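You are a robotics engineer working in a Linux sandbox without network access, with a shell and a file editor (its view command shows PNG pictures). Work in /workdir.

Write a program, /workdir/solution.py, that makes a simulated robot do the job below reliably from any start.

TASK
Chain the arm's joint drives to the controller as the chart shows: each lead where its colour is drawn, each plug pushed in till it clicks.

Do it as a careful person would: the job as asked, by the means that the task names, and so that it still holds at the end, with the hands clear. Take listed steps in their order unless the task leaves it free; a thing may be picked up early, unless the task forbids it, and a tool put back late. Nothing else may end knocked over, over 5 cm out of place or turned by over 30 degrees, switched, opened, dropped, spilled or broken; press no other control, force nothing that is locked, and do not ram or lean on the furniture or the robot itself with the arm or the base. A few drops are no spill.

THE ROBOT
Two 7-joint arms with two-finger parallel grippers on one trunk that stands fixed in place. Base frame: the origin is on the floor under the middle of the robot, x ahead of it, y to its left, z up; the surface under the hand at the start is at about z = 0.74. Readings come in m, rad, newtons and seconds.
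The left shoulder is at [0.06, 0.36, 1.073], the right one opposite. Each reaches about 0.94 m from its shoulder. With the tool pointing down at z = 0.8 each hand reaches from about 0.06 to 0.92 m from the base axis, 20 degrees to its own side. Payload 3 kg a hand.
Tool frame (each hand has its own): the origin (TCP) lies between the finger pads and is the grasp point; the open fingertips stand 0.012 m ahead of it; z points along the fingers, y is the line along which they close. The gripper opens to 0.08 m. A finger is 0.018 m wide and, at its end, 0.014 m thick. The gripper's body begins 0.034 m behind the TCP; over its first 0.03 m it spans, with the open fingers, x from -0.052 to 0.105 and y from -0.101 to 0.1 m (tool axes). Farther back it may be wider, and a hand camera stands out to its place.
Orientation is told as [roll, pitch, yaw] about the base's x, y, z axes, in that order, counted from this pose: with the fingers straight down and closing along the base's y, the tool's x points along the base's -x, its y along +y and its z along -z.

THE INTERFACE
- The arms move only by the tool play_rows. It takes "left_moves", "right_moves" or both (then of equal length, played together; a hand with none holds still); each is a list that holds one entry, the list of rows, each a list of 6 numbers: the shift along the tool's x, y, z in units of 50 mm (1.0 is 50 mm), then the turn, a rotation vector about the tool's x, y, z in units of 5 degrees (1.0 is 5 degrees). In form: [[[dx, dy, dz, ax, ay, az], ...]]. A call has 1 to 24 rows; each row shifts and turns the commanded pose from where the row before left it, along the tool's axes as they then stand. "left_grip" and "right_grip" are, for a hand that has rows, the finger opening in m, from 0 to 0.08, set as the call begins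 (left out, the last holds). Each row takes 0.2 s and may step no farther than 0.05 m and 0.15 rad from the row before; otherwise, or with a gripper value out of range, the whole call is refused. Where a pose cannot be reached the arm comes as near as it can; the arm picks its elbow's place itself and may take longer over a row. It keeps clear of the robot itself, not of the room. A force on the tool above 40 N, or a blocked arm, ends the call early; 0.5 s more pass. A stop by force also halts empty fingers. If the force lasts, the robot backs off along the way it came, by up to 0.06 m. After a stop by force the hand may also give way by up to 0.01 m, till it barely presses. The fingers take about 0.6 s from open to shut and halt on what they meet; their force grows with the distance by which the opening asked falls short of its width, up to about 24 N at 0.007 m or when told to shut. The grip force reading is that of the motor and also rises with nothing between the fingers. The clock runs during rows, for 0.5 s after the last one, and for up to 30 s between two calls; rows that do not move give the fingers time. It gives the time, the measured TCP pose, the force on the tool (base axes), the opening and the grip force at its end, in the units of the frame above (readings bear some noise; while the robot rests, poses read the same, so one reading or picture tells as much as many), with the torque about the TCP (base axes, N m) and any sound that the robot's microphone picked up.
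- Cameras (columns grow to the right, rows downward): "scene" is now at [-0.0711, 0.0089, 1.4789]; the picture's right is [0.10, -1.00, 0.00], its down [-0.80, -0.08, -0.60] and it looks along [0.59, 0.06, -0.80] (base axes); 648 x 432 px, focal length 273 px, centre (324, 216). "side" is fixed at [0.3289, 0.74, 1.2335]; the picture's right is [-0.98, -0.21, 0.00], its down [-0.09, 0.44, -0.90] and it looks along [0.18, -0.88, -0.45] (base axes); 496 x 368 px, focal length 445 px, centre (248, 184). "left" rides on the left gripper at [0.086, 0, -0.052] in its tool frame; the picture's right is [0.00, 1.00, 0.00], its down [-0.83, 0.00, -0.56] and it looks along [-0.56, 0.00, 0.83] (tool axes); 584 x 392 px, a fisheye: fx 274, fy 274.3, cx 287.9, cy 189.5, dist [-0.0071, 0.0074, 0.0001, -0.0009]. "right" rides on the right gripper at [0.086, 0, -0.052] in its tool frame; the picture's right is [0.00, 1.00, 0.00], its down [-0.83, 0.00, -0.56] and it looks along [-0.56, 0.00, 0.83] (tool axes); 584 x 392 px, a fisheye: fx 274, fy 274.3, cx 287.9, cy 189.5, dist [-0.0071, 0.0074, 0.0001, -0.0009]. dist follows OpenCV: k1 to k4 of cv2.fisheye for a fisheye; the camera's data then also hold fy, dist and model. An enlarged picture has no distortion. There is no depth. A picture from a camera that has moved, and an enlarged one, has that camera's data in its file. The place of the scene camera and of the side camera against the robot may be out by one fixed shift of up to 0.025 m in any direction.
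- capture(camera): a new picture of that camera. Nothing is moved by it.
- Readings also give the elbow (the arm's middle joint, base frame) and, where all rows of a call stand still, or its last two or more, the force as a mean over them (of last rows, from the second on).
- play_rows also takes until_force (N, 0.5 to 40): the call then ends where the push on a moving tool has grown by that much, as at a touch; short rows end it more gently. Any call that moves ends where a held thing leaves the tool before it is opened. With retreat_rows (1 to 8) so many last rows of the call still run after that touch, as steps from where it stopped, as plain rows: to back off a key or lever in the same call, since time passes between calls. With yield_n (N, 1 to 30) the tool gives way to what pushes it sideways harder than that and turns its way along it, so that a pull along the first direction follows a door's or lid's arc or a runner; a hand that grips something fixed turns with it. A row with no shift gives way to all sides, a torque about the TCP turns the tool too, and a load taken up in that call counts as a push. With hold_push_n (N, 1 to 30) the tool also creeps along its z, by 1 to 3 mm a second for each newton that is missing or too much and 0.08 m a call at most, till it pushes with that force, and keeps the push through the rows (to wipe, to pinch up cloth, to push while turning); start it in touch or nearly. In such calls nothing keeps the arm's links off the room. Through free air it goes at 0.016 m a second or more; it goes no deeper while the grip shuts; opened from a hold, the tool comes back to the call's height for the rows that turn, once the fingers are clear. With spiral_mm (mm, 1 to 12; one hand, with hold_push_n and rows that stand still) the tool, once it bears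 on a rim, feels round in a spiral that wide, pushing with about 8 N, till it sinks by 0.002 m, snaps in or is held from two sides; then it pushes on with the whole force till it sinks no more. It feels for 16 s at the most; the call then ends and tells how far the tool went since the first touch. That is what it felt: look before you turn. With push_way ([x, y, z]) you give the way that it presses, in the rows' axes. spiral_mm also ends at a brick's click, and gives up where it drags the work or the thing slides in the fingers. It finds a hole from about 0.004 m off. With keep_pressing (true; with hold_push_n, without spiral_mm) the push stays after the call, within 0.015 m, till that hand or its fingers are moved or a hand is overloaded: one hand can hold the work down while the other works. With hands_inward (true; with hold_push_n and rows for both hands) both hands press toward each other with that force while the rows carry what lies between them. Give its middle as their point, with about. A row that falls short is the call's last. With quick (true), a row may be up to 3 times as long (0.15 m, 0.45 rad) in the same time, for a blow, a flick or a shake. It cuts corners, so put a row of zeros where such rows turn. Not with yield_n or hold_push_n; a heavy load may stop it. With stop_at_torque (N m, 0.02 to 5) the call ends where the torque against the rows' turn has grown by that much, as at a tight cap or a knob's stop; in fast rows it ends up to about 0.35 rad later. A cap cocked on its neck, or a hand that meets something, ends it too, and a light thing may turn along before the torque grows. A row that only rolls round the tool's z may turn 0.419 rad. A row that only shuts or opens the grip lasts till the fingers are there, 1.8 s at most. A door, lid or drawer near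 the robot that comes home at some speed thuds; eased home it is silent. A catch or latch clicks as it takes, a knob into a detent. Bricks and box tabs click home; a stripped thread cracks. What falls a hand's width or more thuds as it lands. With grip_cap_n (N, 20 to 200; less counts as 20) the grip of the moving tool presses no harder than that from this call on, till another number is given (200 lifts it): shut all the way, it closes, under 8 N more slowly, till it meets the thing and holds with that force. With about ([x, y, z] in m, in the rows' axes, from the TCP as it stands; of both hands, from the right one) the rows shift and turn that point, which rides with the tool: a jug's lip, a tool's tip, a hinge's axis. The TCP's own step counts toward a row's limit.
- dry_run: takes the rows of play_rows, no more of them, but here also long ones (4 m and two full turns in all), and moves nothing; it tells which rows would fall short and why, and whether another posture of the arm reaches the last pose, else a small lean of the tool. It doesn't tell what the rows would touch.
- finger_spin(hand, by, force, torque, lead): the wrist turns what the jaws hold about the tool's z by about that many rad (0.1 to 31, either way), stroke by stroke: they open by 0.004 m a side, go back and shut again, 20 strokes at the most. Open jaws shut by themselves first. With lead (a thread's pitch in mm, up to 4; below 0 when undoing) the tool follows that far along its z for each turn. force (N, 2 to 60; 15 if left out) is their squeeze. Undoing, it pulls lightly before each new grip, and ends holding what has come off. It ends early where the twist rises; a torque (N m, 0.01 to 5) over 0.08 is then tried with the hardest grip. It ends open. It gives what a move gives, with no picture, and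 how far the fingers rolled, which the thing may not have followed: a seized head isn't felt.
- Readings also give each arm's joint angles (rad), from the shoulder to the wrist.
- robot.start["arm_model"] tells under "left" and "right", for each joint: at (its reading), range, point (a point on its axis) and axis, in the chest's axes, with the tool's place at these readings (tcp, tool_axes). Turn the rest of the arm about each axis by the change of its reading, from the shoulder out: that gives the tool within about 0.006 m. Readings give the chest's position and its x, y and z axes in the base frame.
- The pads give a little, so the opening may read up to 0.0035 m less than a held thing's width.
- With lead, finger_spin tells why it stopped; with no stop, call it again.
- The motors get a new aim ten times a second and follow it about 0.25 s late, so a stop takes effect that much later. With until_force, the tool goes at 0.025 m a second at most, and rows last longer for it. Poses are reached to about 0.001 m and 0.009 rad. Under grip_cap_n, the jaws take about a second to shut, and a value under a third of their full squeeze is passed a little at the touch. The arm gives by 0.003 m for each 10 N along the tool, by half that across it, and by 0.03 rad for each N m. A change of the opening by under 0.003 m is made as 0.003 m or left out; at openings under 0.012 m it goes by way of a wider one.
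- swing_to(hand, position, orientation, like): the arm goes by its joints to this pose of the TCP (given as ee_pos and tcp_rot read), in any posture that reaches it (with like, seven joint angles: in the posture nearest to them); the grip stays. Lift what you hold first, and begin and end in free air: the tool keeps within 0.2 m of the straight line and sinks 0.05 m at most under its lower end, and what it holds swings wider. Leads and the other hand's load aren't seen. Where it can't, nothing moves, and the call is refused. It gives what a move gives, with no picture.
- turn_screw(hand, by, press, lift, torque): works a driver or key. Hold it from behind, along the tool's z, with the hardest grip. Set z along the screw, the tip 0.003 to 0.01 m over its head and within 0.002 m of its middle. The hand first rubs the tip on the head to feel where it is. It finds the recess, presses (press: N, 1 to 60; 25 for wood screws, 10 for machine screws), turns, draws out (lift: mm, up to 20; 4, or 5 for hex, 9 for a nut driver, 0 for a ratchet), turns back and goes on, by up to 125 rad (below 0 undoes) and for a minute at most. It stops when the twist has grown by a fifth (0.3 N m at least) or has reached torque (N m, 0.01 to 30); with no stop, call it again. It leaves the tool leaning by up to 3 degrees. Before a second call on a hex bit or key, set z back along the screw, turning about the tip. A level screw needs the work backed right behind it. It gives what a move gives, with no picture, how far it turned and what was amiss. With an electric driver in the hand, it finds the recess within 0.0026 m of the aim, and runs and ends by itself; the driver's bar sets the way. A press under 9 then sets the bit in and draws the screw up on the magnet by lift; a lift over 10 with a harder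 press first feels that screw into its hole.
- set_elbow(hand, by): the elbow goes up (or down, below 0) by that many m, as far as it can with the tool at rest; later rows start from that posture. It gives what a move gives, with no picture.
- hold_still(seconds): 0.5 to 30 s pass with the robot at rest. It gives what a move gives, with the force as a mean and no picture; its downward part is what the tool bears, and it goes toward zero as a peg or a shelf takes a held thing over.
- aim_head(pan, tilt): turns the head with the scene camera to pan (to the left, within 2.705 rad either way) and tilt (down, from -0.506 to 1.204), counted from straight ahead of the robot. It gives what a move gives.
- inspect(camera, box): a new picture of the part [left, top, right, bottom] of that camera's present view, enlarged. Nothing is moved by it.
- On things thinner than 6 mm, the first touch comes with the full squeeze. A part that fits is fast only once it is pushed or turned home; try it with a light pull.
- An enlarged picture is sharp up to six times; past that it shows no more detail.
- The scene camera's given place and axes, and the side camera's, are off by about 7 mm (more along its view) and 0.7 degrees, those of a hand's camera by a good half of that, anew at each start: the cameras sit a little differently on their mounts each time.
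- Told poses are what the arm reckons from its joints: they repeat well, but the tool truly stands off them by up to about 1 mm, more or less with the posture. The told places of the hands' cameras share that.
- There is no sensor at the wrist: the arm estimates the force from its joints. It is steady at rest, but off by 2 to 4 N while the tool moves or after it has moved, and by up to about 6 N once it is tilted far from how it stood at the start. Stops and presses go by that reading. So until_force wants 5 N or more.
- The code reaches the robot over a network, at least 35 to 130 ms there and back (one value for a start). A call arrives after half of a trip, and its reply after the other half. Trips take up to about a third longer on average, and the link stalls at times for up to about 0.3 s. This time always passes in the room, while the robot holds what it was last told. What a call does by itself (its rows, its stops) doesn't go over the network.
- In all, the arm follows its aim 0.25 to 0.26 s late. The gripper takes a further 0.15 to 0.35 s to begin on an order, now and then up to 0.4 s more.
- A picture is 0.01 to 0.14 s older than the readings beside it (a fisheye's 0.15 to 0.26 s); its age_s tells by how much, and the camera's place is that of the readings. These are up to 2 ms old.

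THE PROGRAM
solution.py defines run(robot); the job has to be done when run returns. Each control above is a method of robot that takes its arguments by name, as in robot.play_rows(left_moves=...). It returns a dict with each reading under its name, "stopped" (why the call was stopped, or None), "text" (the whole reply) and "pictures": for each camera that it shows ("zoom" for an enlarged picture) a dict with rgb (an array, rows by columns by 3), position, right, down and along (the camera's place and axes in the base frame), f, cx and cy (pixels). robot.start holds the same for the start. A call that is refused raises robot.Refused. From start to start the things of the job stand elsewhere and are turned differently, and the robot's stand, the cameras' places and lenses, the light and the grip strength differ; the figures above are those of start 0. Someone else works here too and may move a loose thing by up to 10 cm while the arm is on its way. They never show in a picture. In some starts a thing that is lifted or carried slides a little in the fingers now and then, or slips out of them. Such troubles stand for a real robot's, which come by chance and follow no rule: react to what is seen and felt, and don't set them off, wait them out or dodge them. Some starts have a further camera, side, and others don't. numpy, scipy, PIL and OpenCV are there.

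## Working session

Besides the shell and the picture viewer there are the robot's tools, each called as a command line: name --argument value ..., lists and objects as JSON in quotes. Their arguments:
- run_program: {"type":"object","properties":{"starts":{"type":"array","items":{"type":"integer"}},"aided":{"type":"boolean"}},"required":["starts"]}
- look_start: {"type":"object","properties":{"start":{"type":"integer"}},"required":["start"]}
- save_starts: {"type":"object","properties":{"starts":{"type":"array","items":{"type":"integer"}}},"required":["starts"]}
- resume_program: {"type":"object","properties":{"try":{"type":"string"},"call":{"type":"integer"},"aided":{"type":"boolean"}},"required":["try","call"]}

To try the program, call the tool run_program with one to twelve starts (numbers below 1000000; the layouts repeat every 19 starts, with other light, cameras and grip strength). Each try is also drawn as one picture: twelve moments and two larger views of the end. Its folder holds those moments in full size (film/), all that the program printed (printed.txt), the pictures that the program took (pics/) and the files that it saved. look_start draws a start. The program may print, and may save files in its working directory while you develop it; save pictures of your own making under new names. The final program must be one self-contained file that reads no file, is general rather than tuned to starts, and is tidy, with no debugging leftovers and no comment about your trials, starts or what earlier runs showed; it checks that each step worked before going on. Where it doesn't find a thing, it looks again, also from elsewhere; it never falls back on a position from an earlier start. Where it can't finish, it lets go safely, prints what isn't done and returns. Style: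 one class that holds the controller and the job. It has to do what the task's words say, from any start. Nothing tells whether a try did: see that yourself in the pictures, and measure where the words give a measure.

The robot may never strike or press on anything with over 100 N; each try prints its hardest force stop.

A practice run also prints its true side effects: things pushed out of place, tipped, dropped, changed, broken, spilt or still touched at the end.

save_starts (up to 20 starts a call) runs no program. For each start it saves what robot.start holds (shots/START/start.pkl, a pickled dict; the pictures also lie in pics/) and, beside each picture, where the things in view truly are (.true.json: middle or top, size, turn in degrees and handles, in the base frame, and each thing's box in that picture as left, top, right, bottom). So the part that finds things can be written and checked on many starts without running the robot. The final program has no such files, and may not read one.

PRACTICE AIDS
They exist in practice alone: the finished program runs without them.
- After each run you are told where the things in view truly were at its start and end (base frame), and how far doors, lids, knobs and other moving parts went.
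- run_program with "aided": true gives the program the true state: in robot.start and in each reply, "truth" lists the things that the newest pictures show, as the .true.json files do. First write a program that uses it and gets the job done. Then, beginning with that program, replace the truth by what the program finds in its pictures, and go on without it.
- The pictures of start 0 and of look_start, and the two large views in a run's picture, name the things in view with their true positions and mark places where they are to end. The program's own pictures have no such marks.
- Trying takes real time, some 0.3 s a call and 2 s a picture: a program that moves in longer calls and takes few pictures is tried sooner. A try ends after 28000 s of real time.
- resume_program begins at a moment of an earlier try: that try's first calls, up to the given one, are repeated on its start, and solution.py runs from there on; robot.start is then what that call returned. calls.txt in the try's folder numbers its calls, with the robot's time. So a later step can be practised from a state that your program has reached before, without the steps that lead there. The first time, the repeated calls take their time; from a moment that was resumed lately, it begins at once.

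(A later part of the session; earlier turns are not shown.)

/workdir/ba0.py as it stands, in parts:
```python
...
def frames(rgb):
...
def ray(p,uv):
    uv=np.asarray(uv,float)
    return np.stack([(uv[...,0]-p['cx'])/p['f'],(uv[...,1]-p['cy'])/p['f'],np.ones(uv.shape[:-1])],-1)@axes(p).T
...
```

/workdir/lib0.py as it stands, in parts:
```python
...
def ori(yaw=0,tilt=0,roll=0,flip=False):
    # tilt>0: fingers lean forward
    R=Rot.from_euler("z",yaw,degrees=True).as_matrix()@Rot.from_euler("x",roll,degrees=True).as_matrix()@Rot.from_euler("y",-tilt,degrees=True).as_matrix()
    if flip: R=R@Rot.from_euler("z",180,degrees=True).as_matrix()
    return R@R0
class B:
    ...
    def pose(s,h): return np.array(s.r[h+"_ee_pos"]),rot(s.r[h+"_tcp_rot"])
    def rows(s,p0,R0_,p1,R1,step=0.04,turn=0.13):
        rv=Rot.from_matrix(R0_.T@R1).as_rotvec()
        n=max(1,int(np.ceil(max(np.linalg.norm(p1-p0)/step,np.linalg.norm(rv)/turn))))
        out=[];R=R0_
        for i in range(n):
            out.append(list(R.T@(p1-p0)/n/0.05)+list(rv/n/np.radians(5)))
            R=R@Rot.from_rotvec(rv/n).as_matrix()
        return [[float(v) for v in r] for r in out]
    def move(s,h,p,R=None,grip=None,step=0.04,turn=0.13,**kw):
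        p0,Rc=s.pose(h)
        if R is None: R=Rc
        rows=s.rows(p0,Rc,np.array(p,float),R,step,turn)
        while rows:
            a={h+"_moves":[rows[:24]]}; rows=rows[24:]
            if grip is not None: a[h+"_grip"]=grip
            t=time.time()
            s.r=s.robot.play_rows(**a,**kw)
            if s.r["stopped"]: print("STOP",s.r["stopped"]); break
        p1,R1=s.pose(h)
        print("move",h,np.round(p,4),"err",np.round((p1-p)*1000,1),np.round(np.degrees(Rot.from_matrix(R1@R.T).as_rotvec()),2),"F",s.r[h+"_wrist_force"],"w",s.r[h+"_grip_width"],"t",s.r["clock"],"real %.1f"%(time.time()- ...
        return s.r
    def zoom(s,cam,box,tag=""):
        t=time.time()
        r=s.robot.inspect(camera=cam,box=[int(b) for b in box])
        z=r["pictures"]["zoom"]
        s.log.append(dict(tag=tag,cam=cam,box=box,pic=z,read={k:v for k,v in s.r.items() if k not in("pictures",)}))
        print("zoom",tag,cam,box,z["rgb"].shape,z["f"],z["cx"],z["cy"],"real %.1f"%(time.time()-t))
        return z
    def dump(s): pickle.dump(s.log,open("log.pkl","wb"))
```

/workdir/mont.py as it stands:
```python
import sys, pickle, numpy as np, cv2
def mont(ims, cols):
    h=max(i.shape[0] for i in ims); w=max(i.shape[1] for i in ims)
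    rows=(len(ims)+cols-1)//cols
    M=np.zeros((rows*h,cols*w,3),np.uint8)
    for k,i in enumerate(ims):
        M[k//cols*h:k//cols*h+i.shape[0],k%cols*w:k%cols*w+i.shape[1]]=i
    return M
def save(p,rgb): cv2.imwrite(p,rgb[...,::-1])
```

View /workdir/view/m1.png

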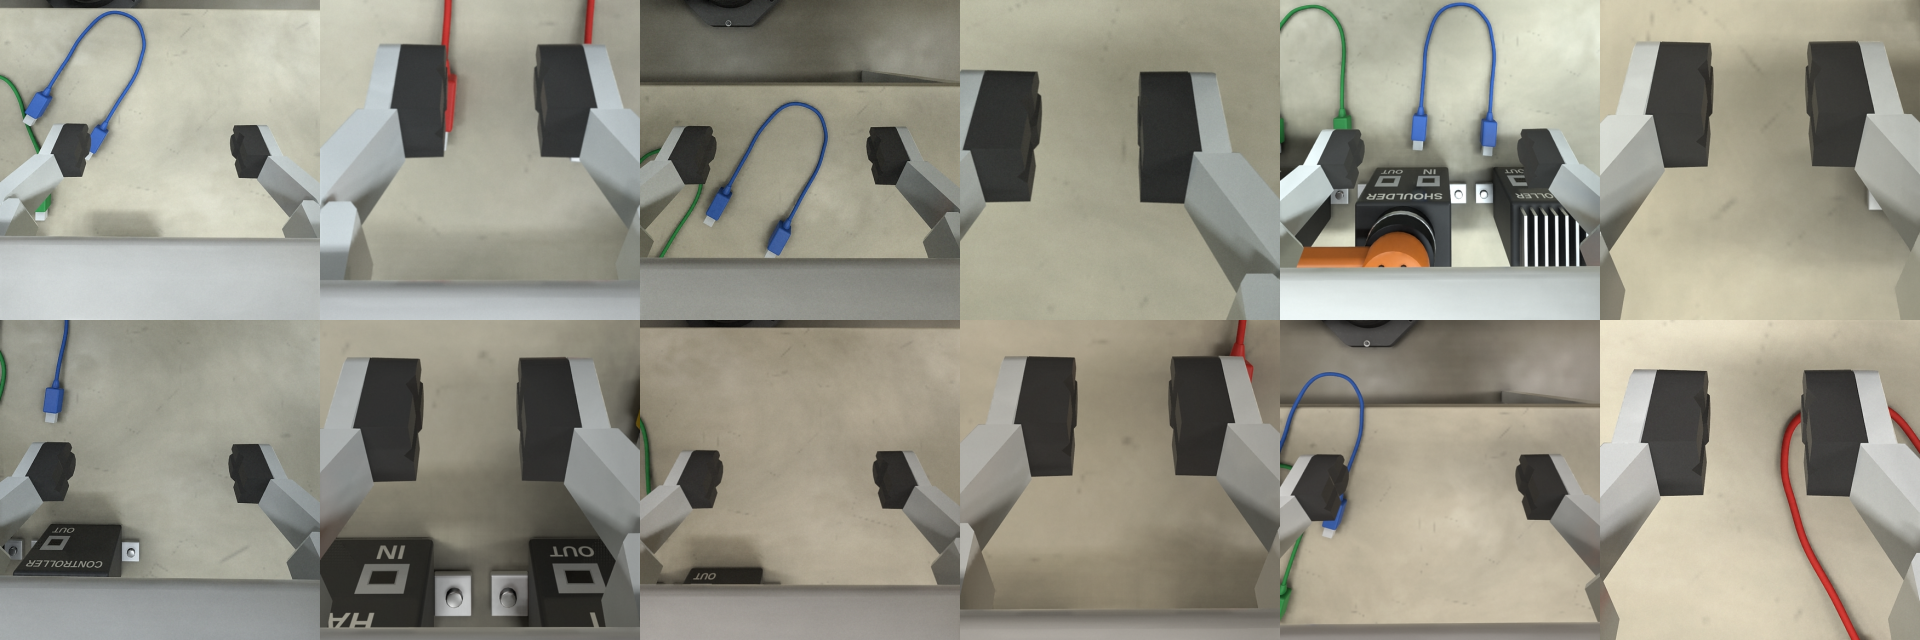

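View /workdir/view/m2.png

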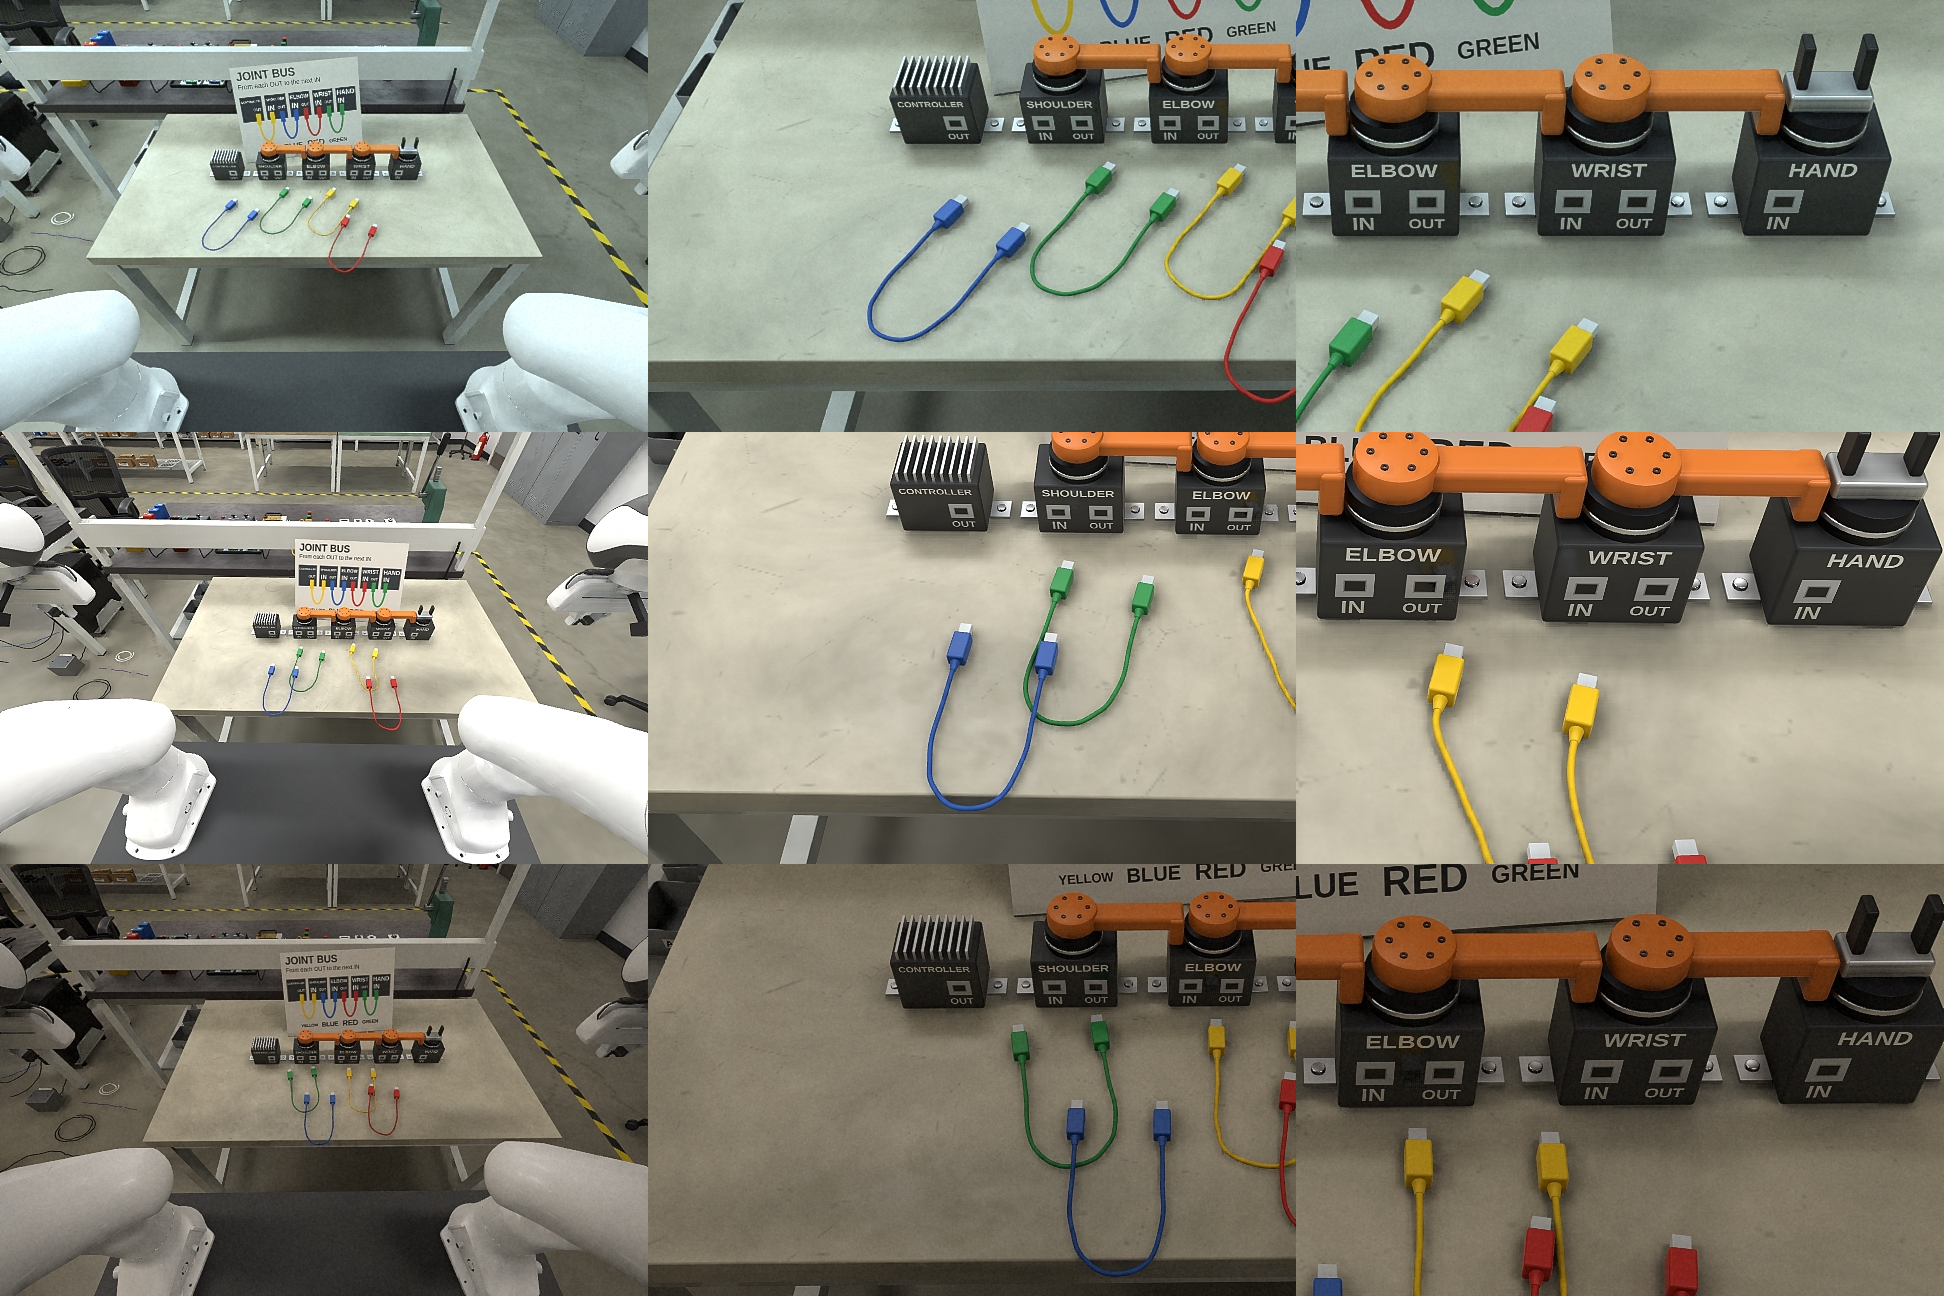

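```bash
cd /workdir && sed -i 's/^        print("move"/        note("move"/; s/^        print("zoom"/        note("zoom"/' lib0.py && cat >> lib0.py <<'E'
def note(*a):
    with open("notes.txt","a") as f: print(*a,file=f)
def axes(p): return np.array([p['right'],p['down'],p['along']]).T
def boxfor(b,h,X,half):
    P,R=b.pose(h); C=P+R@[0.086,0,-0.052]; A=R@np.array([[0,1,0],[-.827,0,-.562],[-.562,0,.827]]).T
    c=(np.array(X)-C)@A; th=np.arctan2(np.hypot(c[0],c[1]),c[2]); u=c[:2]/np.hypot(c[0],c[1])*th*274+[287.9,189.5]
    u=np.clip(u,[half,half],[584-half,392-half])
    return [u[0]-half,u[1]-half,u[0]+half,u[1]+half]
E
cat lib0.py > solution.py; cat >> solution.py <<'E'
def run(robot):
    b=B(robot)
    b.move("left",[0.33,0.58,1.08],ori(0,0))
    for h,s,yc in (("right",-1,-0.0315),("left",1,0.1135)):
        b.move(h,[0.45,0.30*s,0.93],ori(0,-45),grip=0.07)
        for g in (0.08,0.05,0.02,0.0):
            b.move(h,b.pose(h)[0],grip=g)
            b.r=robot.hold_still(seconds=0.7)
            b.zoom(h,[148,160,428,392] if g>.03 else [218,240,358,380],"f")
        b.move(h,[0.47,yc,0.9],ori(0,0),grip=0.08)
        S=np.array([0.61,yc,0.775])
        for yaw,tilt,roll,d,up in ((0,0,0,.06,.1),(0,25,0,.07,.05),(35,15,0,.11,.06),(-35,15,0,.11,.06),(0,10,25,.08,.07),(0,10,-25,.08,.07),(0,-20,0,.08,.09),(25,-10,15,.1,.1),(-25,-10,-15,.1,.1),(20,25,-15,.1,.06),(-20,25,15,.1,.06),(0,35,0,.12,.07),(0,25,0,.05,.035)):
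            b.move(h,S+[-d,-d*np.tan(np.radians(yaw)),up],ori(yaw,tilt,roll))
            b.r=robot.hold_still(seconds=0.7)
            b.zoom(h,boxfor(b,h,S+[-.02,0,-.01],115),"a")
        b.move(h,[0.47,yc,0.9],ori(0,0))
        for y in (-0.3,-0.1765,-0.0315,0.1135,0.24):
            b.move(h,[0.53,y,0.83],ori(0,20))
            b.r=robot.hold_still(seconds=0.7)
            b.zoom(h,boxfor(b,h,[.61,y,.775],75),"a")
        b.move(h,[0.47,yc,0.95],ori(0,0))
        b.move(h,[0.33,0.58*s,1.08],ori(0,0))
    b.dump()
E
```

```text
(no output)
```

run_program --starts '[0]'

```text
start 0: the program ran to its end; ended at 161 s after 143 calls; force stops 0; side effects: none; picture: runs/008_start0/film.png
truly, at the start (base frame, m): network lead middle [0.438, -0.098, 0.743]; network plug middle [0.541, -0.075, 0.747], turned -101.0 degrees; network plug middle [0.524, -0.158, 0.747], turned -101.0 degrees; network lead middle [0.373, 0.232, 0.743]; network plug middle [0.478, 0.22, 0.747], turned -120.0 degrees; network plug middle [0.436, 0.147, 0.747], turned -120.0 degrees; network lead middle [0.397, -0.277, 0.743]; network plug middle [0.497, -0.242, 0.747], turned -95.0 degrees; network plug middle [0.49, -0.326, 0.747], turned -95.0 degrees; network lead middle [0.457, 0.094, 0.743]; network plug middle [0.551, 0.153, 0.747], turned -91.0 degrees; network plug middle [0.55, 0.069, 0.747], turned -90.0 degrees; wiring chart middle [0.848, 0.098, 0.873], turned -86.0 degrees
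truly, at the end (base frame, m): network lead middle [0.438, -0.098, 0.743]; network plug middle [0.541, -0.075, 0.747], turned -101.0 degrees; network plug middle [0.524, -0.158, 0.747], turned -101.0 degrees; network lead middle [0.373, 0.232, 0.743]; network plug middle [0.478, 0.22, 0.747], turned -120.0 degrees; network plug middle [0.436, 0.147, 0.747], turned -120.0 degrees; network lead middle [0.397, -0.277, 0.743]; network plug middle [0.497, -0.242, 0.747], turned -95.0 degrees; network plug middle [0.49, -0.326, 0.747], turned -95.0 degrees; network lead middle [0.457, 0.094, 0.743]; network plug middle [0.551, 0.153, 0.747], turned -91.0 degrees; network plug middle [0.55, 0.069, 0.747], turned -90.0 degrees
```

```bash
cd /workdir && cat > ba1.py <<'E'
from ba0 import *
L=pickle.load(open('runs/008_start0/log.pkl','rb'))
obs=[]
for n,l in enumerate(L):
    if l['tag']!='a': continue
    p=l['pic']
    for q,qi in frames(p['rgb']):
        r=ray(p,q); X=p['position']+r*((0.61-p['position'][0])/r[:,:1])
        ri=ray(p,qi); Xi=p['position']+ri*((0.61-p['position'][0])/ri[:,:1])
        def order(X):
            c=X.mean(0); return [int(np.argmax((X[:,1]-c[1])*a+(X[:,2]-c[2])*b)) for a,b in((-1,-1),(1,-1),(1,1),(-1,1))]
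        if np.ptp(X[:,1])<.018: continue
        obs.append((n,X.mean(0)[1],q[order(X)],qi[order(Xi)]))
ys=0.2368-np.array([0,101,145,246,290,391,435,536])/1e3
ids=[int(np.argmin(abs(ys-o[1]))) for o in obs]
print(len(obs),np.bincount(ids))
ns=sorted(set(o[0] for o in obs))
S=np.array([(-1,-1),(1,-1),(1,1),(-1,1)])
def res(x):
    x0,yaw,z,w,h,wi,hi,dzi=x[12:20]; Y=x[20:28]; off=x[28:31]; E=x[31:].reshape(-1,6)
    r=[]
    for o,i in zip(obs,ids):
        k=6*(L[o[0]]['cam']=='left'); dr,dt=x[k:k+3],x[k+3:k+6]
        p=L[o[0]]['pic']; e=E[ns.index(o[0])]
        A=axes(p)@Rot.from_rotvec(dr+e[:3]).as_matrix(); C=p['position']+axes(p)@dt+e[3:]+off*(k-3)/3
        for q,W,H,dz in((o[2],w,h,0),(o[3],wi,hi,dzi)):
            y=Y[i]+S[:,0]*W/2
            X=np.c_[x0-np.sin(yaw)*y,np.cos(yaw)*y,z+dz+S[:,1]*H/2]
            c=(X-C)@A
            r.append((c[:,:2]/c[:,2:]*p['f']+[p['cx']-.5,p['cy']-.5]-q).ravel()/.3)
    r.append((E/[.001,.001,.001,.0004,.0004,.0004]).ravel()); r.append(off/.0005)
    r.append(x[:12]/.007)
    return np.concatenate(r)
x=np.r_[np.zeros(12),.61,0,.775,.024,.021,.013,.009,0,ys,0,0,0,np.zeros(6*len(ns))]
s=least_squares(res,x,loss='soft_l1',x_scale=.001)
np.set_printoptions(suppress=True,precision=2,linewidth=150)
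print('rms',np.sqrt(np.mean(s.fun**2)))
cov=np.linalg.inv(s.jac.T@s.jac)
print(s.x[:20]*1000); print(np.sqrt(np.diag(cov))[:20]*1000); Y=s.x[20:28]; print(Y*1000,np.diff(Y)*1000,s.x[28:31]*1e3); print(s.x[31:].reshape(-1,6).std(0)*1000)
pickle.dump((s.x,ns),open('ba1.pkl','wb'))
I=[l['pic']['rgb'] for l in L if l['tag']=='f']
save('view/m1.png',mont([I[0],I[2],I[3],I[4],I[6],I[7]],3))
E
python3 ba1.py
```

```text
65 [ 3 13 15 15 14  2  1  2]
rms 1.1652221041538908
[ -0.74   1.79   0.8   -2.88   1.09  -7.56   4.58   1.16  -7.35  -0.64  -0.76  -8.83 610.68  -0.67 773.92  24.33  21.3   13.15   9.15  -0.17]
[1.15 1.26 0.66 0.54 0.45 0.43 1.26 1.37 0.67 0.58 0.5  0.45 0.24 0.76 0.33 0.04 0.04 0.03 0.02 0.01]
[ 237.3   136.3    92.13   -8.71  -52.7  -153.62 -197.61 -298.77] [-101.    -44.16 -100.84  -43.99 -100.92  -44.   -101.15] [-0.4  -0.23  0.29]
[0.13 0.18 0.16 0.16 0.11 0.08]
```

View /workdir/view/m1.png

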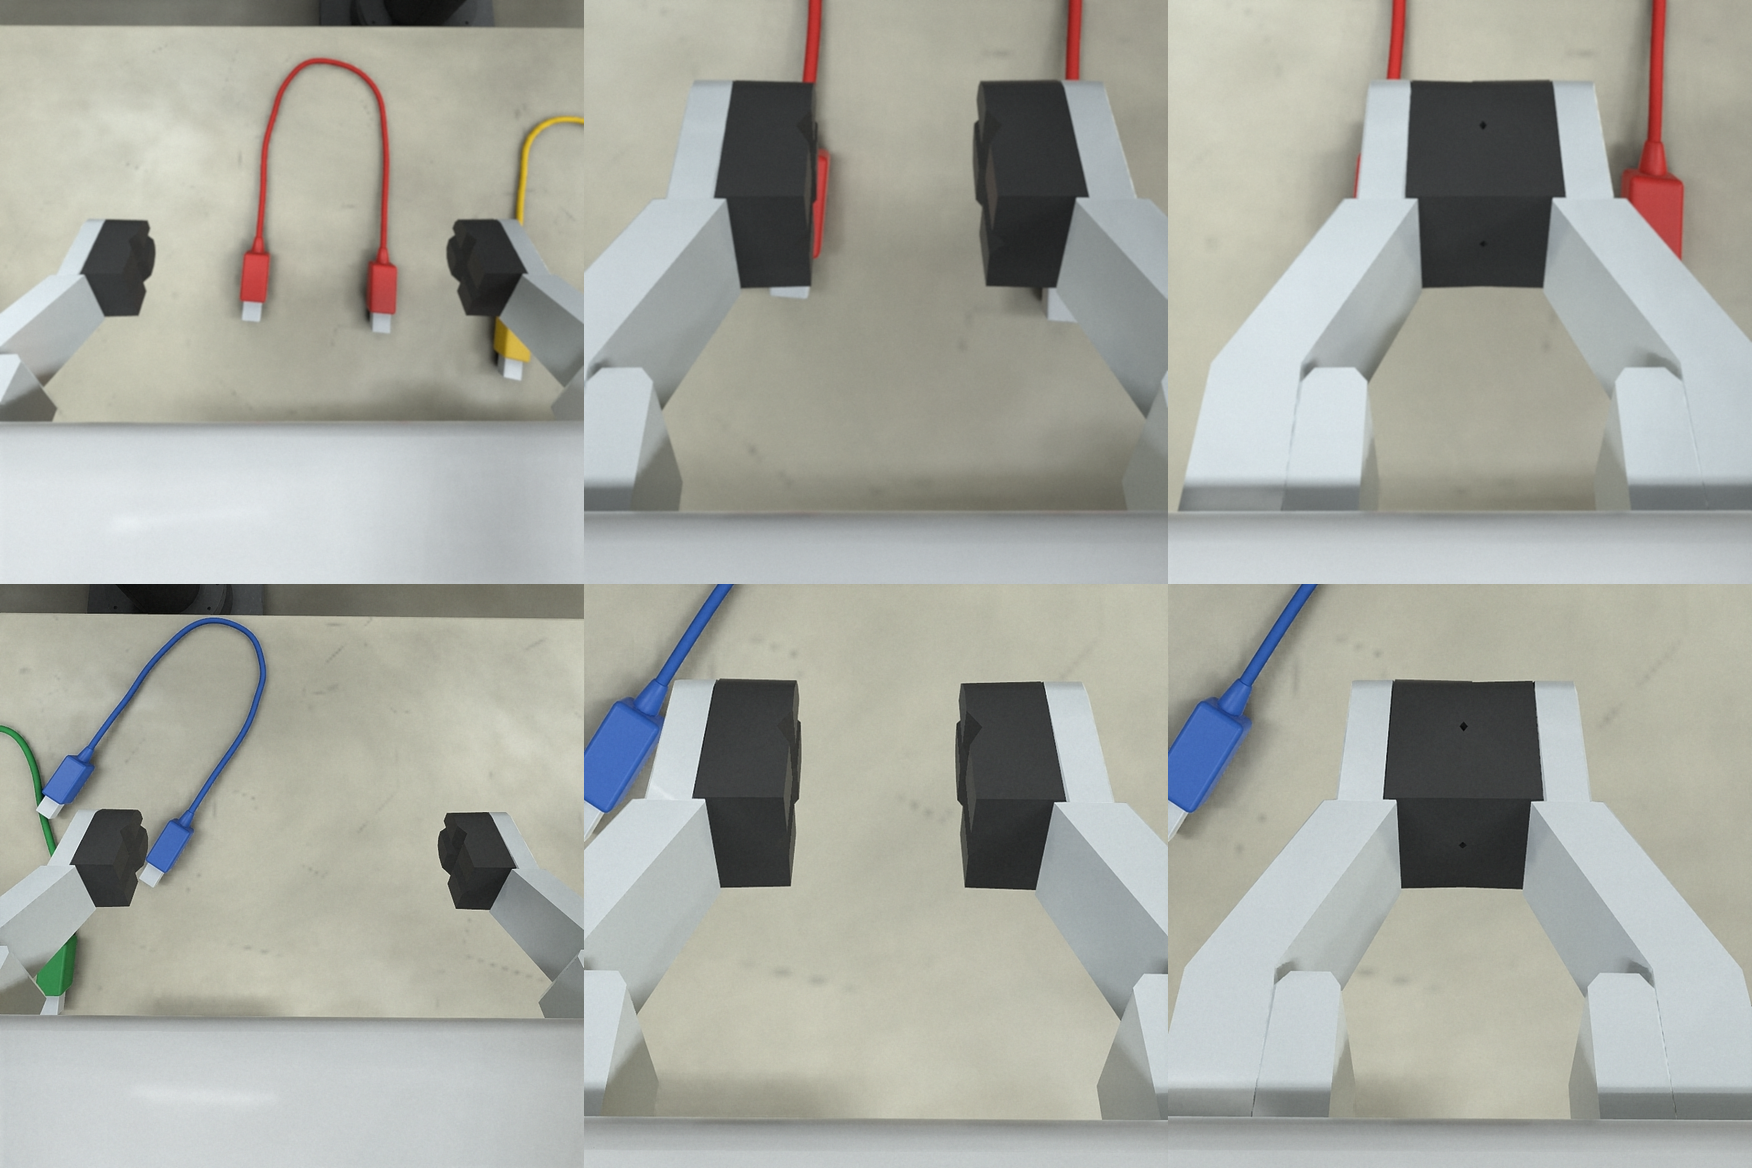

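```bash
cd /workdir && cat > kin.py <<'E'
from lib0 import *
from scipy.optimize import least_squares
st=pickle.load(open('shots/0/start.pkl','rb'))
def fk(h,q):
    m=st['arm_model'][h]; R=np.eye(3); t=np.zeros(3); ax=[];pts=[]
    for a,p,d in zip(np.array(m['axis']),np.array(m['point']),q-np.array(m['at'])):
        a=a/np.linalg.norm(a)
        ax.append(R@a); pts.append(R@p+t)
        K=np.array([[0,-a[2],a[1]],[a[2],0,-a[0]],[-a[1],a[0],0]]); Q=np.eye(3)+np.sin(d)*K+(1-np.cos(d))*K@K
        t=t+R@(p-Q@p); R=R@Q
    return R@m['tcp']+t+[0,0,1.073],R@np.array(m['tool_axes']).T,np.array(ax),np.array(pts)+[0,0,1.073]
def ik(h,p,R,q):
    rg=np.array(st['arm_model'][h]['range']); q=np.array(q,float)
    for i in range(60):
        P,Q,ax,pts=fk(h,q)
        e=np.r_[p-P,.3*Rot.from_matrix(R@Q.T).as_rotvec()]
        J=np.r_[np.cross(ax,P-pts).T,.3*ax.T]
        Ji=J.T@np.linalg.inv(J@J.T+1e-4*np.eye(6))
        push=np.exp(-(q-rg[:,0])/.25)-np.exp(-(rg[:,1]-q)/.25)
        dq=Ji@e+(np.eye(7)-Ji@J)@push*(.3 if i<50 else 0)
        q=np.clip(q+dq/max(1,np.abs(dq).max()/.3),rg[:,0],rg[:,1])
    return q,np.linalg.norm(e),np.minimum(q-rg[:,0],rg[:,1]-q).min(),pts[3]
if __name__=="__main__":
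    np.set_printoptions(precision=2,suppress=True,linewidth=160)
    q0=st['arm_model']['left']['at']
    for yaw,z in ((0,.782),(-30,.757),(30,.757),(-70,.757),(70,.757)):
        print('yaw',yaw,'   y=',np.arange(.55,-.36,-.1))
        for x in (.35,.4,.45,.5,.6,.7):
            row=[]
            for y in np.arange(.55,-.36,-.1):
                best=-1
                for sd in ([0.6,.6,-.6,2.2,-1,0,1],[-.6,.6,.6,2.2,1,0,-1],q0):
                    q,e,m,el=ik('left',np.array([x,y,z]),ori(yaw,25),sd)
                    if e<.002 and m>best: best=m;bq=q;bel=el
                row.append('  --      ' if best<0 else '%.2f/%.2f '%(best,bel[2]))
            print(x,*row)
E
time python3 kin.py
```

```text
yaw 0    y= [ 0.55  0.45  0.35  0.25  0.15  0.05 -0.05 -0.15 -0.25 -0.35]
0.35 0.06/1.30    --         --         --       0.18/1.13  0.33/1.30  0.57/1.30  0.70/1.27  0.65/1.23  0.62/1.16 
0.4 0.11/1.30    --         --       0.21/1.20  0.23/1.16  0.39/1.30  0.61/1.29  0.70/1.26  0.68/1.22  0.61/1.14 
0.45 0.16/1.30  0.02/1.32    --       0.36/1.21  0.26/1.19  0.42/1.30  0.64/1.29  0.73/1.25  0.71/1.21  0.53/1.11 
0.5 0.25/1.31  0.12/1.32  0.08/1.32  0.13/1.31  0.27/1.30  0.47/1.29  0.68/1.28  0.75/1.24  0.75/1.19  0.35/1.05 
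0.6 0.43/1.28  0.32/1.30  0.29/1.30  0.33/1.29  0.45/1.28  0.61/1.27  0.79/1.25  0.82/1.20  0.57/1.12    --      
0.7 0.71/1.23  0.61/1.25  0.57/1.26  0.64/1.24  0.73/1.22  0.78/1.23  0.79/1.19  0.59/1.13    --         --      
yaw -30    y= [ 0.55  0.45  0.35  0.25  0.15  0.05 -0.05 -0.15 -0.25 -0.35]
0.35 0.33/1.29  0.04/1.30    --         --         --       0.04/1.29  0.24/1.28  0.49/1.26  0.75/1.23  0.71/1.17 
0.4 0.38/1.29  0.14/1.28    --         --         --       0.09/1.29  0.28/1.27  0.53/1.26  0.78/1.22  0.65/1.15 
0.45 0.56/1.32  0.48/1.33  0.05/1.29    --       0.03/1.30  0.16/1.29  0.33/1.27  0.59/1.25  0.81/1.20  0.57/1.13 
0.5 0.68/1.31  0.63/1.32  0.15/1.28  0.10/1.29  0.13/1.29  0.24/1.28  0.41/1.26  0.66/1.23  0.76/1.18  0.46/1.09 
0.6 0.78/1.28  0.52/1.27  0.53/1.25  0.32/1.27  0.34/1.27  0.66/1.24  0.72/1.21  0.77/1.19  0.57/1.12    --      
0.7 0.84/1.23  0.72/1.19  0.73/1.20  0.67/1.21  0.65/1.21  0.72/1.20  0.74/1.18  0.56/1.12    --         --      
yaw 30    y= [ 0.55  0.45  0.35  0.25  0.15  0.05 -0.05 -0.15 -0.25 -0.35]
0.35   --         --       0.05/1.13  0.09/1.31  0.31/1.28  0.45/1.27  0.66/1.24  0.57/1.20  0.47/1.15  0.30/1.07 
0.4   --       0.24/1.19  0.18/1.13  0.15/1.29  0.31/1.29  0.53/1.27  0.68/1.24  0.59/1.20  0.48/1.15  0.22/1.02 
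0.45 0.00/1.30  0.37/1.18  0.22/1.13  0.27/1.29  0.42/1.29  0.63/1.27  0.68/1.23  0.60/1.19  0.49/1.14    --      
0.5 0.11/1.29  0.09/1.29  0.23/1.14  0.34/1.28  0.53/1.28  0.73/1.26  0.68/1.23  0.60/1.19  0.48/1.12    --      
0.6 0.32/1.27  0.31/1.27  0.38/1.27  0.51/1.27  0.66/1.26  0.73/1.24  0.67/1.20  0.59/1.15    --         --      
0.7 0.65/1.21  0.68/1.21  0.74/1.20  0.71/1.18  0.80/1.22  0.75/1.20  0.65/1.15  0.32/1.04    --         --      
yaw -70    y= [ 0.55  0.45  0.35  0.25  0.15  0.05 -0.05 -0.15 -0.25 -0.35]
0.35 0.43/1.31  0.27/1.33  0.21/1.35  0.26/1.35  0.40/1.34  0.07/1.29  0.20/1.29  0.35/1.27  0.71/1.21  0.70/1.17 
0.4 0.52/1.32  0.39/1.34  0.34/1.35  0.39/1.34  0.52/1.33  0.18/1.28  0.28/1.28  0.62/1.26  0.75/1.20  0.64/1.15 
0.45 0.63/1.32  0.51/1.33  0.46/1.34  0.50/1.33  0.27/1.27  0.29/1.28  0.42/1.26  0.71/1.21  0.79/1.20  0.57/1.13 
0.5 0.75/1.31  0.63/1.32  0.58/1.33  0.61/1.32  0.43/1.28  0.45/1.27  0.63/1.26  0.75/1.19  0.74/1.18  0.47/1.09 
0.6 1.03/1.27  0.90/1.29  0.83/1.29  0.77/1.28  0.68/1.27  0.73/1.19  0.75/1.23  0.78/1.19  0.56/1.12    --      
0.7 0.87/1.22  0.94/1.24  0.95/1.24  0.92/1.24  0.88/1.23  0.83/1.21  0.73/1.17  0.54/1.11    --         --      
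yaw 70    y= [ 0.55  0.45  0.35  0.25  0.15  0.05 -0.05 -0.15 -0.25 -0.35]
0.35 0.15/1.12  0.08/1.31  0.28/1.29  0.25/1.26  0.42/1.23  0.45/1.20  0.33/1.16  0.20/1.11  0.03/1.07    --      
0.4 0.18/1.29  0.21/1.30  0.27/1.28  0.34/1.26  0.52/1.23  0.49/1.19  0.36/1.15  0.22/1.11  0.03/1.06    --      
0.45 0.30/1.29  0.35/1.28  0.33/1.29  0.45/1.26  0.63/1.23  0.51/1.19  0.38/1.15  0.23/1.11  0.01/1.05    --      
0.5 0.42/1.28  0.44/1.28  0.47/1.28  0.58/1.25  0.63/1.22  0.51/1.18  0.38/1.14  0.23/1.10    --         --      
0.6 0.64/1.26  0.70/1.26  0.75/1.25  0.69/1.23  0.60/1.20  0.50/1.16  0.36/1.12  0.16/1.06    --         --      
0.7 0.81/1.22  0.75/1.22  0.70/1.21  0.63/1.19  0.55/1.16  0.44/1.13  0.26/1.07    --         --         --      
real	0m12.879s
user	0m13.002s
sys	0m0.040s
```

```bash
cd /workdir && cat > rail0.py <<'E'
from ba0 import *
np.set_printoptions(precision=3,suppress=True,linewidth=160)
def rings(rgb):
    g=cv2.GaussianBlur(rgb.astype(np.float32).mean(2),(0,0),.8); out=[]
    for lev in 40*1.15**np.arange(11):
        cs,h=cv2.findContours((g>lev).astype(np.uint8),cv2.RETR_CCOMP,cv2.CHAIN_APPROX_NONE)
        for i,c in enumerate(cs):
            if h[0,i,3]>=0 or h[0,i,2]<0: continue
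            A=cv2.contourArea(c)
            if A<150: continue
            q=cv2.approxPolyDP(c,.04*cv2.arcLength(c,True),True)
            if len(q)!=4 or cv2.contourArea(q)<.85*A: continue
            if not .12<cv2.contourArea(cs[h[0,i,2]])/A<.45: continue
            m=cv2.moments(c); u=np.array([m['m10'],m['m01']])/m['m00']
            if all(np.linalg.norm(u-o)>4 for o in out): out.append(u)
    return out
for s in range(12):
    L=pickle.load(open(f'runs/007_start{s}/log.pkl','rb')); X=[]
    for l in L[7:9]:
        p=l['pic']
        for u in rings(p['rgb']):
            r=ray(p,u); x=p['position']+r*(.774-p['position'][2])/r[2]
            if all(np.linalg.norm(x-o)>.008 for o in X): X.append(x)
    X=np.array(sorted(X,key=lambda x:-x[1]))
    # bias from plugs: unknown; just print
    print(s,len(X),X[0,:2],X[-1,:2],np.diff(X[:,1]))
E
python3 rail0.py
```

```text
0 13 [0.595 0.245] [ 0.598 -0.297] [-0.102 -0.045 -0.069 -0.033 -0.019 -0.025 -0.032 -0.03  -0.04  -0.045 -0.055 -0.047]
1 11 [0.667 0.302] [ 0.675 -0.245] [-0.103 -0.045 -0.071 -0.032 -0.017 -0.026 -0.068 -0.038 -0.045 -0.104]
2 10 [0.704 0.295] [ 0.704 -0.244] [-0.102 -0.044 -0.07  -0.032 -0.044 -0.064 -0.038 -0.044 -0.101]
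3 12 [0.535 0.395] [ 0.534 -0.155] [-0.104 -0.046 -0.104 -0.013 -0.032 -0.069 -0.034 -0.045 -0.033 -0.029 -0.041]
4 12 [0.665 0.245] [ 0.694 -0.358] [-0.104 -0.045 -0.069 -0.034 -0.045 -0.063 -0.04  -0.045 -0.055 -0.048 -0.054]
5 12 [0.681 0.235] [ 0.679 -0.31 ] [-0.072 -0.03  -0.045 -0.069 -0.034 -0.02  -0.025 -0.063 -0.04  -0.045 -0.103]
6 13 [0.741 0.23 ] [ 0.783 -0.391] [-0.074 -0.031 -0.046 -0.071 -0.035 -0.02  -0.026 -0.064 -0.042 -0.046 -0.107 -0.057]
7 13 [0.53 0.23] [ 0.54  -0.316] [-0.045 -0.057 -0.045 -0.068 -0.034 -0.02  -0.025 -0.033 -0.071 -0.045 -0.055 -0.048]
8 12 [0.599 0.204] [ 0.589 -0.352] [-0.073 -0.032 -0.046 -0.069 -0.036 -0.022 -0.024 -0.062 -0.043 -0.046 -0.104]
9 11 [0.622 0.188] [ 0.626 -0.363] [-0.072 -0.032 -0.045 -0.067 -0.037 -0.022 -0.023 -0.104 -0.045 -0.104]
10 11 [0.717 0.301] [ 0.718 -0.242] [-0.102 -0.045 -0.07  -0.032 -0.017 -0.028 -0.065 -0.038 -0.045 -0.102]
11 13 [0.694 0.304] [ 0.683 -0.243] [-0.104 -0.045 -0.071 -0.032 -0.017 -0.028 -0.034 -0.069 -0.045 -0.03  -0.027 -0.045]
```

```bash
cd /workdir && cat lib0.py > solution.py; cat >> solution.py <<'E'
def run(robot):
    b=B(robot)
    b.move("right",[0.33,-0.58,1.08],ori(0,0))
    b.move("left",[0.33,0.58,1.08],ori(0,0))
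    note(b.r["text"])
    def longrows(h,path):
        p,R=b.pose(h); rows=[]
        for p1,R1 in path:
            rows+=b.rows(p,R,np.array(p1),R1,.15,.4); p,R=np.array(p1),R1
        return rows
    t=time.time()
    for yaw,z in ((0,.782),(-30,.757),(30,.757),(-70,.757),(70,.757)):
        note("yaw",yaw)
        for x in (.35,.4,.45,.48,.5,.6,.7):
            row=[]
            for y in np.arange(.55,-.46,-.1):
                r=robot.dry_run(left_moves=[longrows("left",[([x,y,z+.12],ori(yaw,10)),([x,y,z],ori(yaw,25))])])
                row.append("ok" if "left hand would fall short" not in r else ("ap" if "another posture" in r["text"] else "--"))
            note(x,*row)
    note(r,time.time()-t)
    r=robot.dry_run(left_moves=[longrows("left",[([.5,.1,.9],ori(0,10))])]); note(r)
    for y in (0.1363,-0.1976,-0.2988):
      for T in (25,20,15):
        b.move("left",[0.55,y,0.85],ori(0,T),grip=0.017)
        b.move("left",[0.575,y,0.783],ori(0,T))
        r=b.move("left",[0.605,y,0.783],ori(0,T),step=.002,until_force=5)
        note("touch",y,T,r["left_ee_pos"],r["left_wrist_force"],r["left_moment"])
        b.move("left",[0.56,y,0.79],ori(0,T))
E
```

```text
(no output)
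```

run_program --starts '[0]'

```text
start 0: the program ran to its end; ended at 79 s after 424 calls; force stops 0; side effects: none; picture: runs/009_start0/film.png
truly, at the start (base frame, m): network lead middle [0.438, -0.098, 0.743]; network plug middle [0.541, -0.075, 0.747], turned -101.0 degrees; network plug middle [0.524, -0.158, 0.747], turned -101.0 degrees; network lead middle [0.373, 0.232, 0.743]; network plug middle [0.478, 0.22, 0.747], turned -120.0 degrees; network plug middle [0.436, 0.147, 0.747], turned -120.0 degrees; network lead middle [0.397, -0.277, 0.743]; network plug middle [0.497, -0.242, 0.747], turned -95.0 degrees; network plug middle [0.49, -0.326, 0.747], turned -95.0 degrees; network lead middle [0.457, 0.094, 0.743]; network plug middle [0.551, 0.153, 0.747], turned -91.0 degrees; network plug middle [0.55, 0.069, 0.747], turned -90.0 degrees; wiring chart middle [0.848, 0.098, 0.873], turned -86.0 degrees
truly, at the end (base frame, m): network lead middle [0.438, -0.098, 0.743]; network plug middle [0.541, -0.075, 0.747], turned -101.0 degrees; network plug middle [0.524, -0.158, 0.747], turned -101.0 degrees; network lead middle [0.373, 0.232, 0.743]; network plug middle [0.478, 0.22, 0.747], turned -120.0 degrees; network plug middle [0.436, 0.147, 0.747], turned -120.0 degrees; network lead middle [0.397, -0.277, 0.743]; network plug middle [0.497, -0.242, 0.747], turned -95.0 degrees; network plug middle [0.49, -0.326, 0.747], turned -95.0 degrees; network lead middle [0.457, 0.094, 0.743]; network plug middle [0.551, 0.153, 0.747], turned -91.0 degrees; network plug middle [0.55, 0.069, 0.747], turned -90.0 degrees
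STOP stopped in row 9 (left hand): the force on the tool changed by as much as was asked; the commanded pose now lies on the row's line, as far along as the tool got
STOP stopped in row 6 (left hand): the force on the tool changed by as much as was asked; the commanded pose now lies on the row's line, as far along as the tool got
STOP stopped in row 4 (left hand): the force on the tool changed by as much as was asked; the commanded pose now lies on the row's line, as far along as the tool got
STOP stopped in row 11 (left hand): the force on the tool changed by as much as was asked; the commanded pose now lies on the row's line, as far along as the tool got
STOP stopped in row 6 (left hand): the force on the tool changed by as much as was asked; the commanded pose now lies on the row's line, as far along as the tool got
STOP stopped in row 4 (left hand): the force on the tool changed by as much as was asked; the commanded pose now lies on the row's line, as far along as the tool got
```

```bash
cd /workdir && grep -v -E "^(move|right_|chest|head|left_[wmgf])" runs/009_start0/notes.txt
```

```text
clock: 6.4
left_ee_pos: [0.3292, 0.5799, 1.0806]
left_tcp_rot: [-0.001, -0.002, 0.0]
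left_joint angles: [-0.141, -0.726, -0.485, 2.637, -0.339, 1.19, -0.387]
left_elbow: [-0.099, 0.376, 1.3579]
left joints allow a turn about the tool's z of: [4.014, -3.665]
yaw 0
0.35 ok ok ap ok ok ok ok ok ok ok --
0.4 ok ok ok ok ok ok ok ok ok ok --
0.45 ok ok ok ok ok ok ok ok ok ok --
0.48 ok ok ok ok ok ok ok ok ok ok --
0.5 ok ok ok ok ok ok ok ok ok ap --
0.6 ok ok ok ok ok ok ok ok ok -- --
0.7 ok ok ok ok ok ok ok ok -- -- --
yaw -30
0.35 ok ok ok ok ok ok ok ok ok ok --
0.4 ok ok ok ok ok ok ok ok ok ok --
0.45 ok ok ok ok ok ok ok ok ok ok --
0.48 ok ok ok ok ok ok ok ok ok ok --
0.5 ok ok ok ok ok ok ok ok ok ok --
0.6 ok ok ok ok ok ok ok ok ok -- --
0.7 ok ok ok ok ok ok ok ok -- -- --
yaw 30
0.35 ok ok ok ok ok ok ok ok ok ok --
0.4 ok ok ok ok ok ok ok ok ok ok --
0.45 ok ok ok ok ok ok ok ok ok -- --
0.48 ok ok ok ok ok ok ok ok ok -- --
0.5 ok ok ok ok ok ok ok ok ok -- --
0.6 ok ok ok ok ok ok ok ok -- -- --
0.7 ok ok ok ok ok ok ok ok -- -- --
yaw -70
0.35 ok ok ok ok ok ok ok ok ok ok ap
0.4 ok ok ok ok ok ok ok ok ok ok --
0.45 ok ok ok ok ok ok ok ok ok ok --
0.48 ok ok ok ok ok ok ok ok ok ok --
0.5 ok ok ok ok ok ok ok ok ok ok --
0.6 ok ok ok ok ok ok ok ok ok -- --
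0.7 ok ok ok ok ok ok ok ok -- -- --
yaw 70
0.35 ok ok ok ok ok ok ok ok ap -- --
0.4 ok ok ok ok ok ok ok ok ok -- --
0.45 ok ok ok ok ok ok ok ok ok -- --
0.48 ok ok ok ok ok ok ok ok ok -- --
0.5 ok ok ok ok ok ok ok ok -- -- --
0.6 ok ok ok ok ok ok ok ok -- -- --
0.7 ok ok ok ok ok ok ok -- -- -- --
{'stopped': None, 'text': 'left hand would fall short: row 7, 8, 9 (row 7: the arm is stretched; short by 0.121 m and 0.14 rad; no clear posture reaches the last pose from here)', 'left hand would fall short': 'row 7, 8, 9 (row 7: the arm is stretched; short by 0.121 m and 0.14 rad; no clear posture reaches the last pose from here)', 'pictures': {}} 64.91023778915405
{'stopped': None, 'text': 'every row is in reach', 'every row is in reach': '', 'pictures': {}}
touch 0.1363 25 [0.5886, 0.1357, 0.7834] [-1.5, -0.4, -1.7] [0.09, -0.31, 0.27]
touch 0.1363 20 [0.5837, 0.1358, 0.7834] [-1.8, -1.0, -0.7] [0.16, -0.34, 0.21]
touch 0.1363 15 [0.5785, 0.1365, 0.7836] [-0.8, -0.1, -1.5] [0.02, -0.21, 0.13]
touch -0.1976 25 [0.5893, -0.1979, 0.7827] [-2.6, -0.5, -0.8] [0.18, -0.39, 0.19]
touch -0.1976 20 [0.5835, -0.1976, 0.783] [-1.4, -0.2, -1.8] [0.02, -0.32, 0.23]
touch -0.1976 15 [0.578, -0.1976, 0.7822] [-1.1, -0.5, -1.3] [0.07, -0.15, 0.22]
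touch -0.2988 25 [0.5937, -0.2968, 0.7831] [-0.4, -1.9, -0.6] [0.26, -0.26, 0.19]
touch -0.2988 20 [0.5823, -0.2972, 0.7838] [-1.2, 0.2, 0.0] [0.06, -0.32, 0.14]
touch -0.2988 15 [0.5718, -0.2962, 0.793] [-0.3, -0.9, -0.8] [0.01, -0.25, 0.2]
```

```bash
cd /workdir && cat > exp1.py <<'E'
def run(robot):
    b=B(robot); T=26
    H=HEIGHT
    SY=np.array([237.3,136.3,92.2,-8.7,-52.7,-153.6,-197.6,-298.7])/1e3; FX=.6107
    def park(h): b.move(h,[0.33,0.58*(1 if h=="left" else -1),1.08],ori())
    def plugs(tag,pic=False):
        r=robot.capture(camera="scene")
        P=[t for t in r["truth"] if t["name"]=="network plug"]
        note(tag,"|".join("%d,%d,%d y%d t%d h%d"%(*(np.array(t["centre"])*1000),t["yaw"]+90,t["tilt"],round(1000*np.diff(t["foot_top_z"])[0])) for t in P))
        if pic: b.zoom("scene",[200,150,480,310],tag)
        return P
    def pick(h,i,T):
        t=plugs("pick")[i]; c=np.array(t["centre"]); yaw=t["yaw"]+90
        d=np.array([np.cos(np.radians(yaw)),np.sin(np.radians(yaw)),0])
        g=c-0.013*d; g[2]=.7565
        b.move(h,g+[0,0,.15],ori(yaw,T),grip=0.034)
        b.move(h,g+[0,0,.02],ori(yaw,T))
        b.move(h,g,ori(yaw,T),step=.005,until_force=6)
        b.move(h,g,ori(yaw,T),grip=0.0)
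        note("grip",b.r[h+"_grip_width"],b.r[h+"_joint angles"],b.r[h+"_elbow"])
        b.move(h,g+[0,0,.04],step=.015)
        return g
    def insert(h,i,k,H):
        g=pick(h,i,T)
        x=FX-.12
        b.move(h,[min(x,g[0]),g[1]+np.clip(SY[k]-g[1],-.05,.05),.74+H],ori(0,T),step=.015)
        b.move(h,[x,SY[k],.74+H],ori(0,T),step=.015)
        plugs("there")
        b.move(h,[FX-.027-.012-.02,SY[k],.783+.01],step=.015)
        b.move(h,[FX-.027-.012-.004,SY[k],.783],step=.015)
        R=b.pose(h)[1]
        r=b.r=robot.play_rows(**{h+"_moves":[[[0]*6]*6]},hold_push_n=25,spiral_mm=5,push_way=list(R.T@[1,0,0]))
        note("insert",r.get("heard"),r[h+"_ee_pos"],r[h+"_mean force"],r.get("the %s tool went since the first touch"%h),r["stopped"],r["clock"])
        b.move(h,b.pose(h)[0],grip=0.03)
        b.move(h,b.pose(h)[0]+[-.02,0,.12]); park(h); plugs("done",True)
    def shift(h,i,x,y):
        g=pick(h,i,5)
        b.move(h,[x,y,.80],ori(0,5),step=.015)
        b.move(h,[x,y,.7575],step=.01); b.move(h,b.pose(h)[0],grip=0.034)
        b.move(h,[x,y,.9]); park(h); plugs("shifted",True)
    park("left"); park("right"); robot.aim_head(pan=0,tilt=.9)
    shift("left",2,.5,.42); shift("left",3,.5,.335)
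    insert("left",0,0,H); insert("left",1,1,.08)
    insert("right",4,4,H); insert("right",5,5,.08)
    insert("right",7,7,H); insert("right",6,6,.08)
    insert("left",3,3,H); insert("left",2,2,.08)
    b.dump()
E
(cat lib0.py; sed 's/HEIGHT/0.15/' exp1.py) > solution.py
```

```text
(no output)
```

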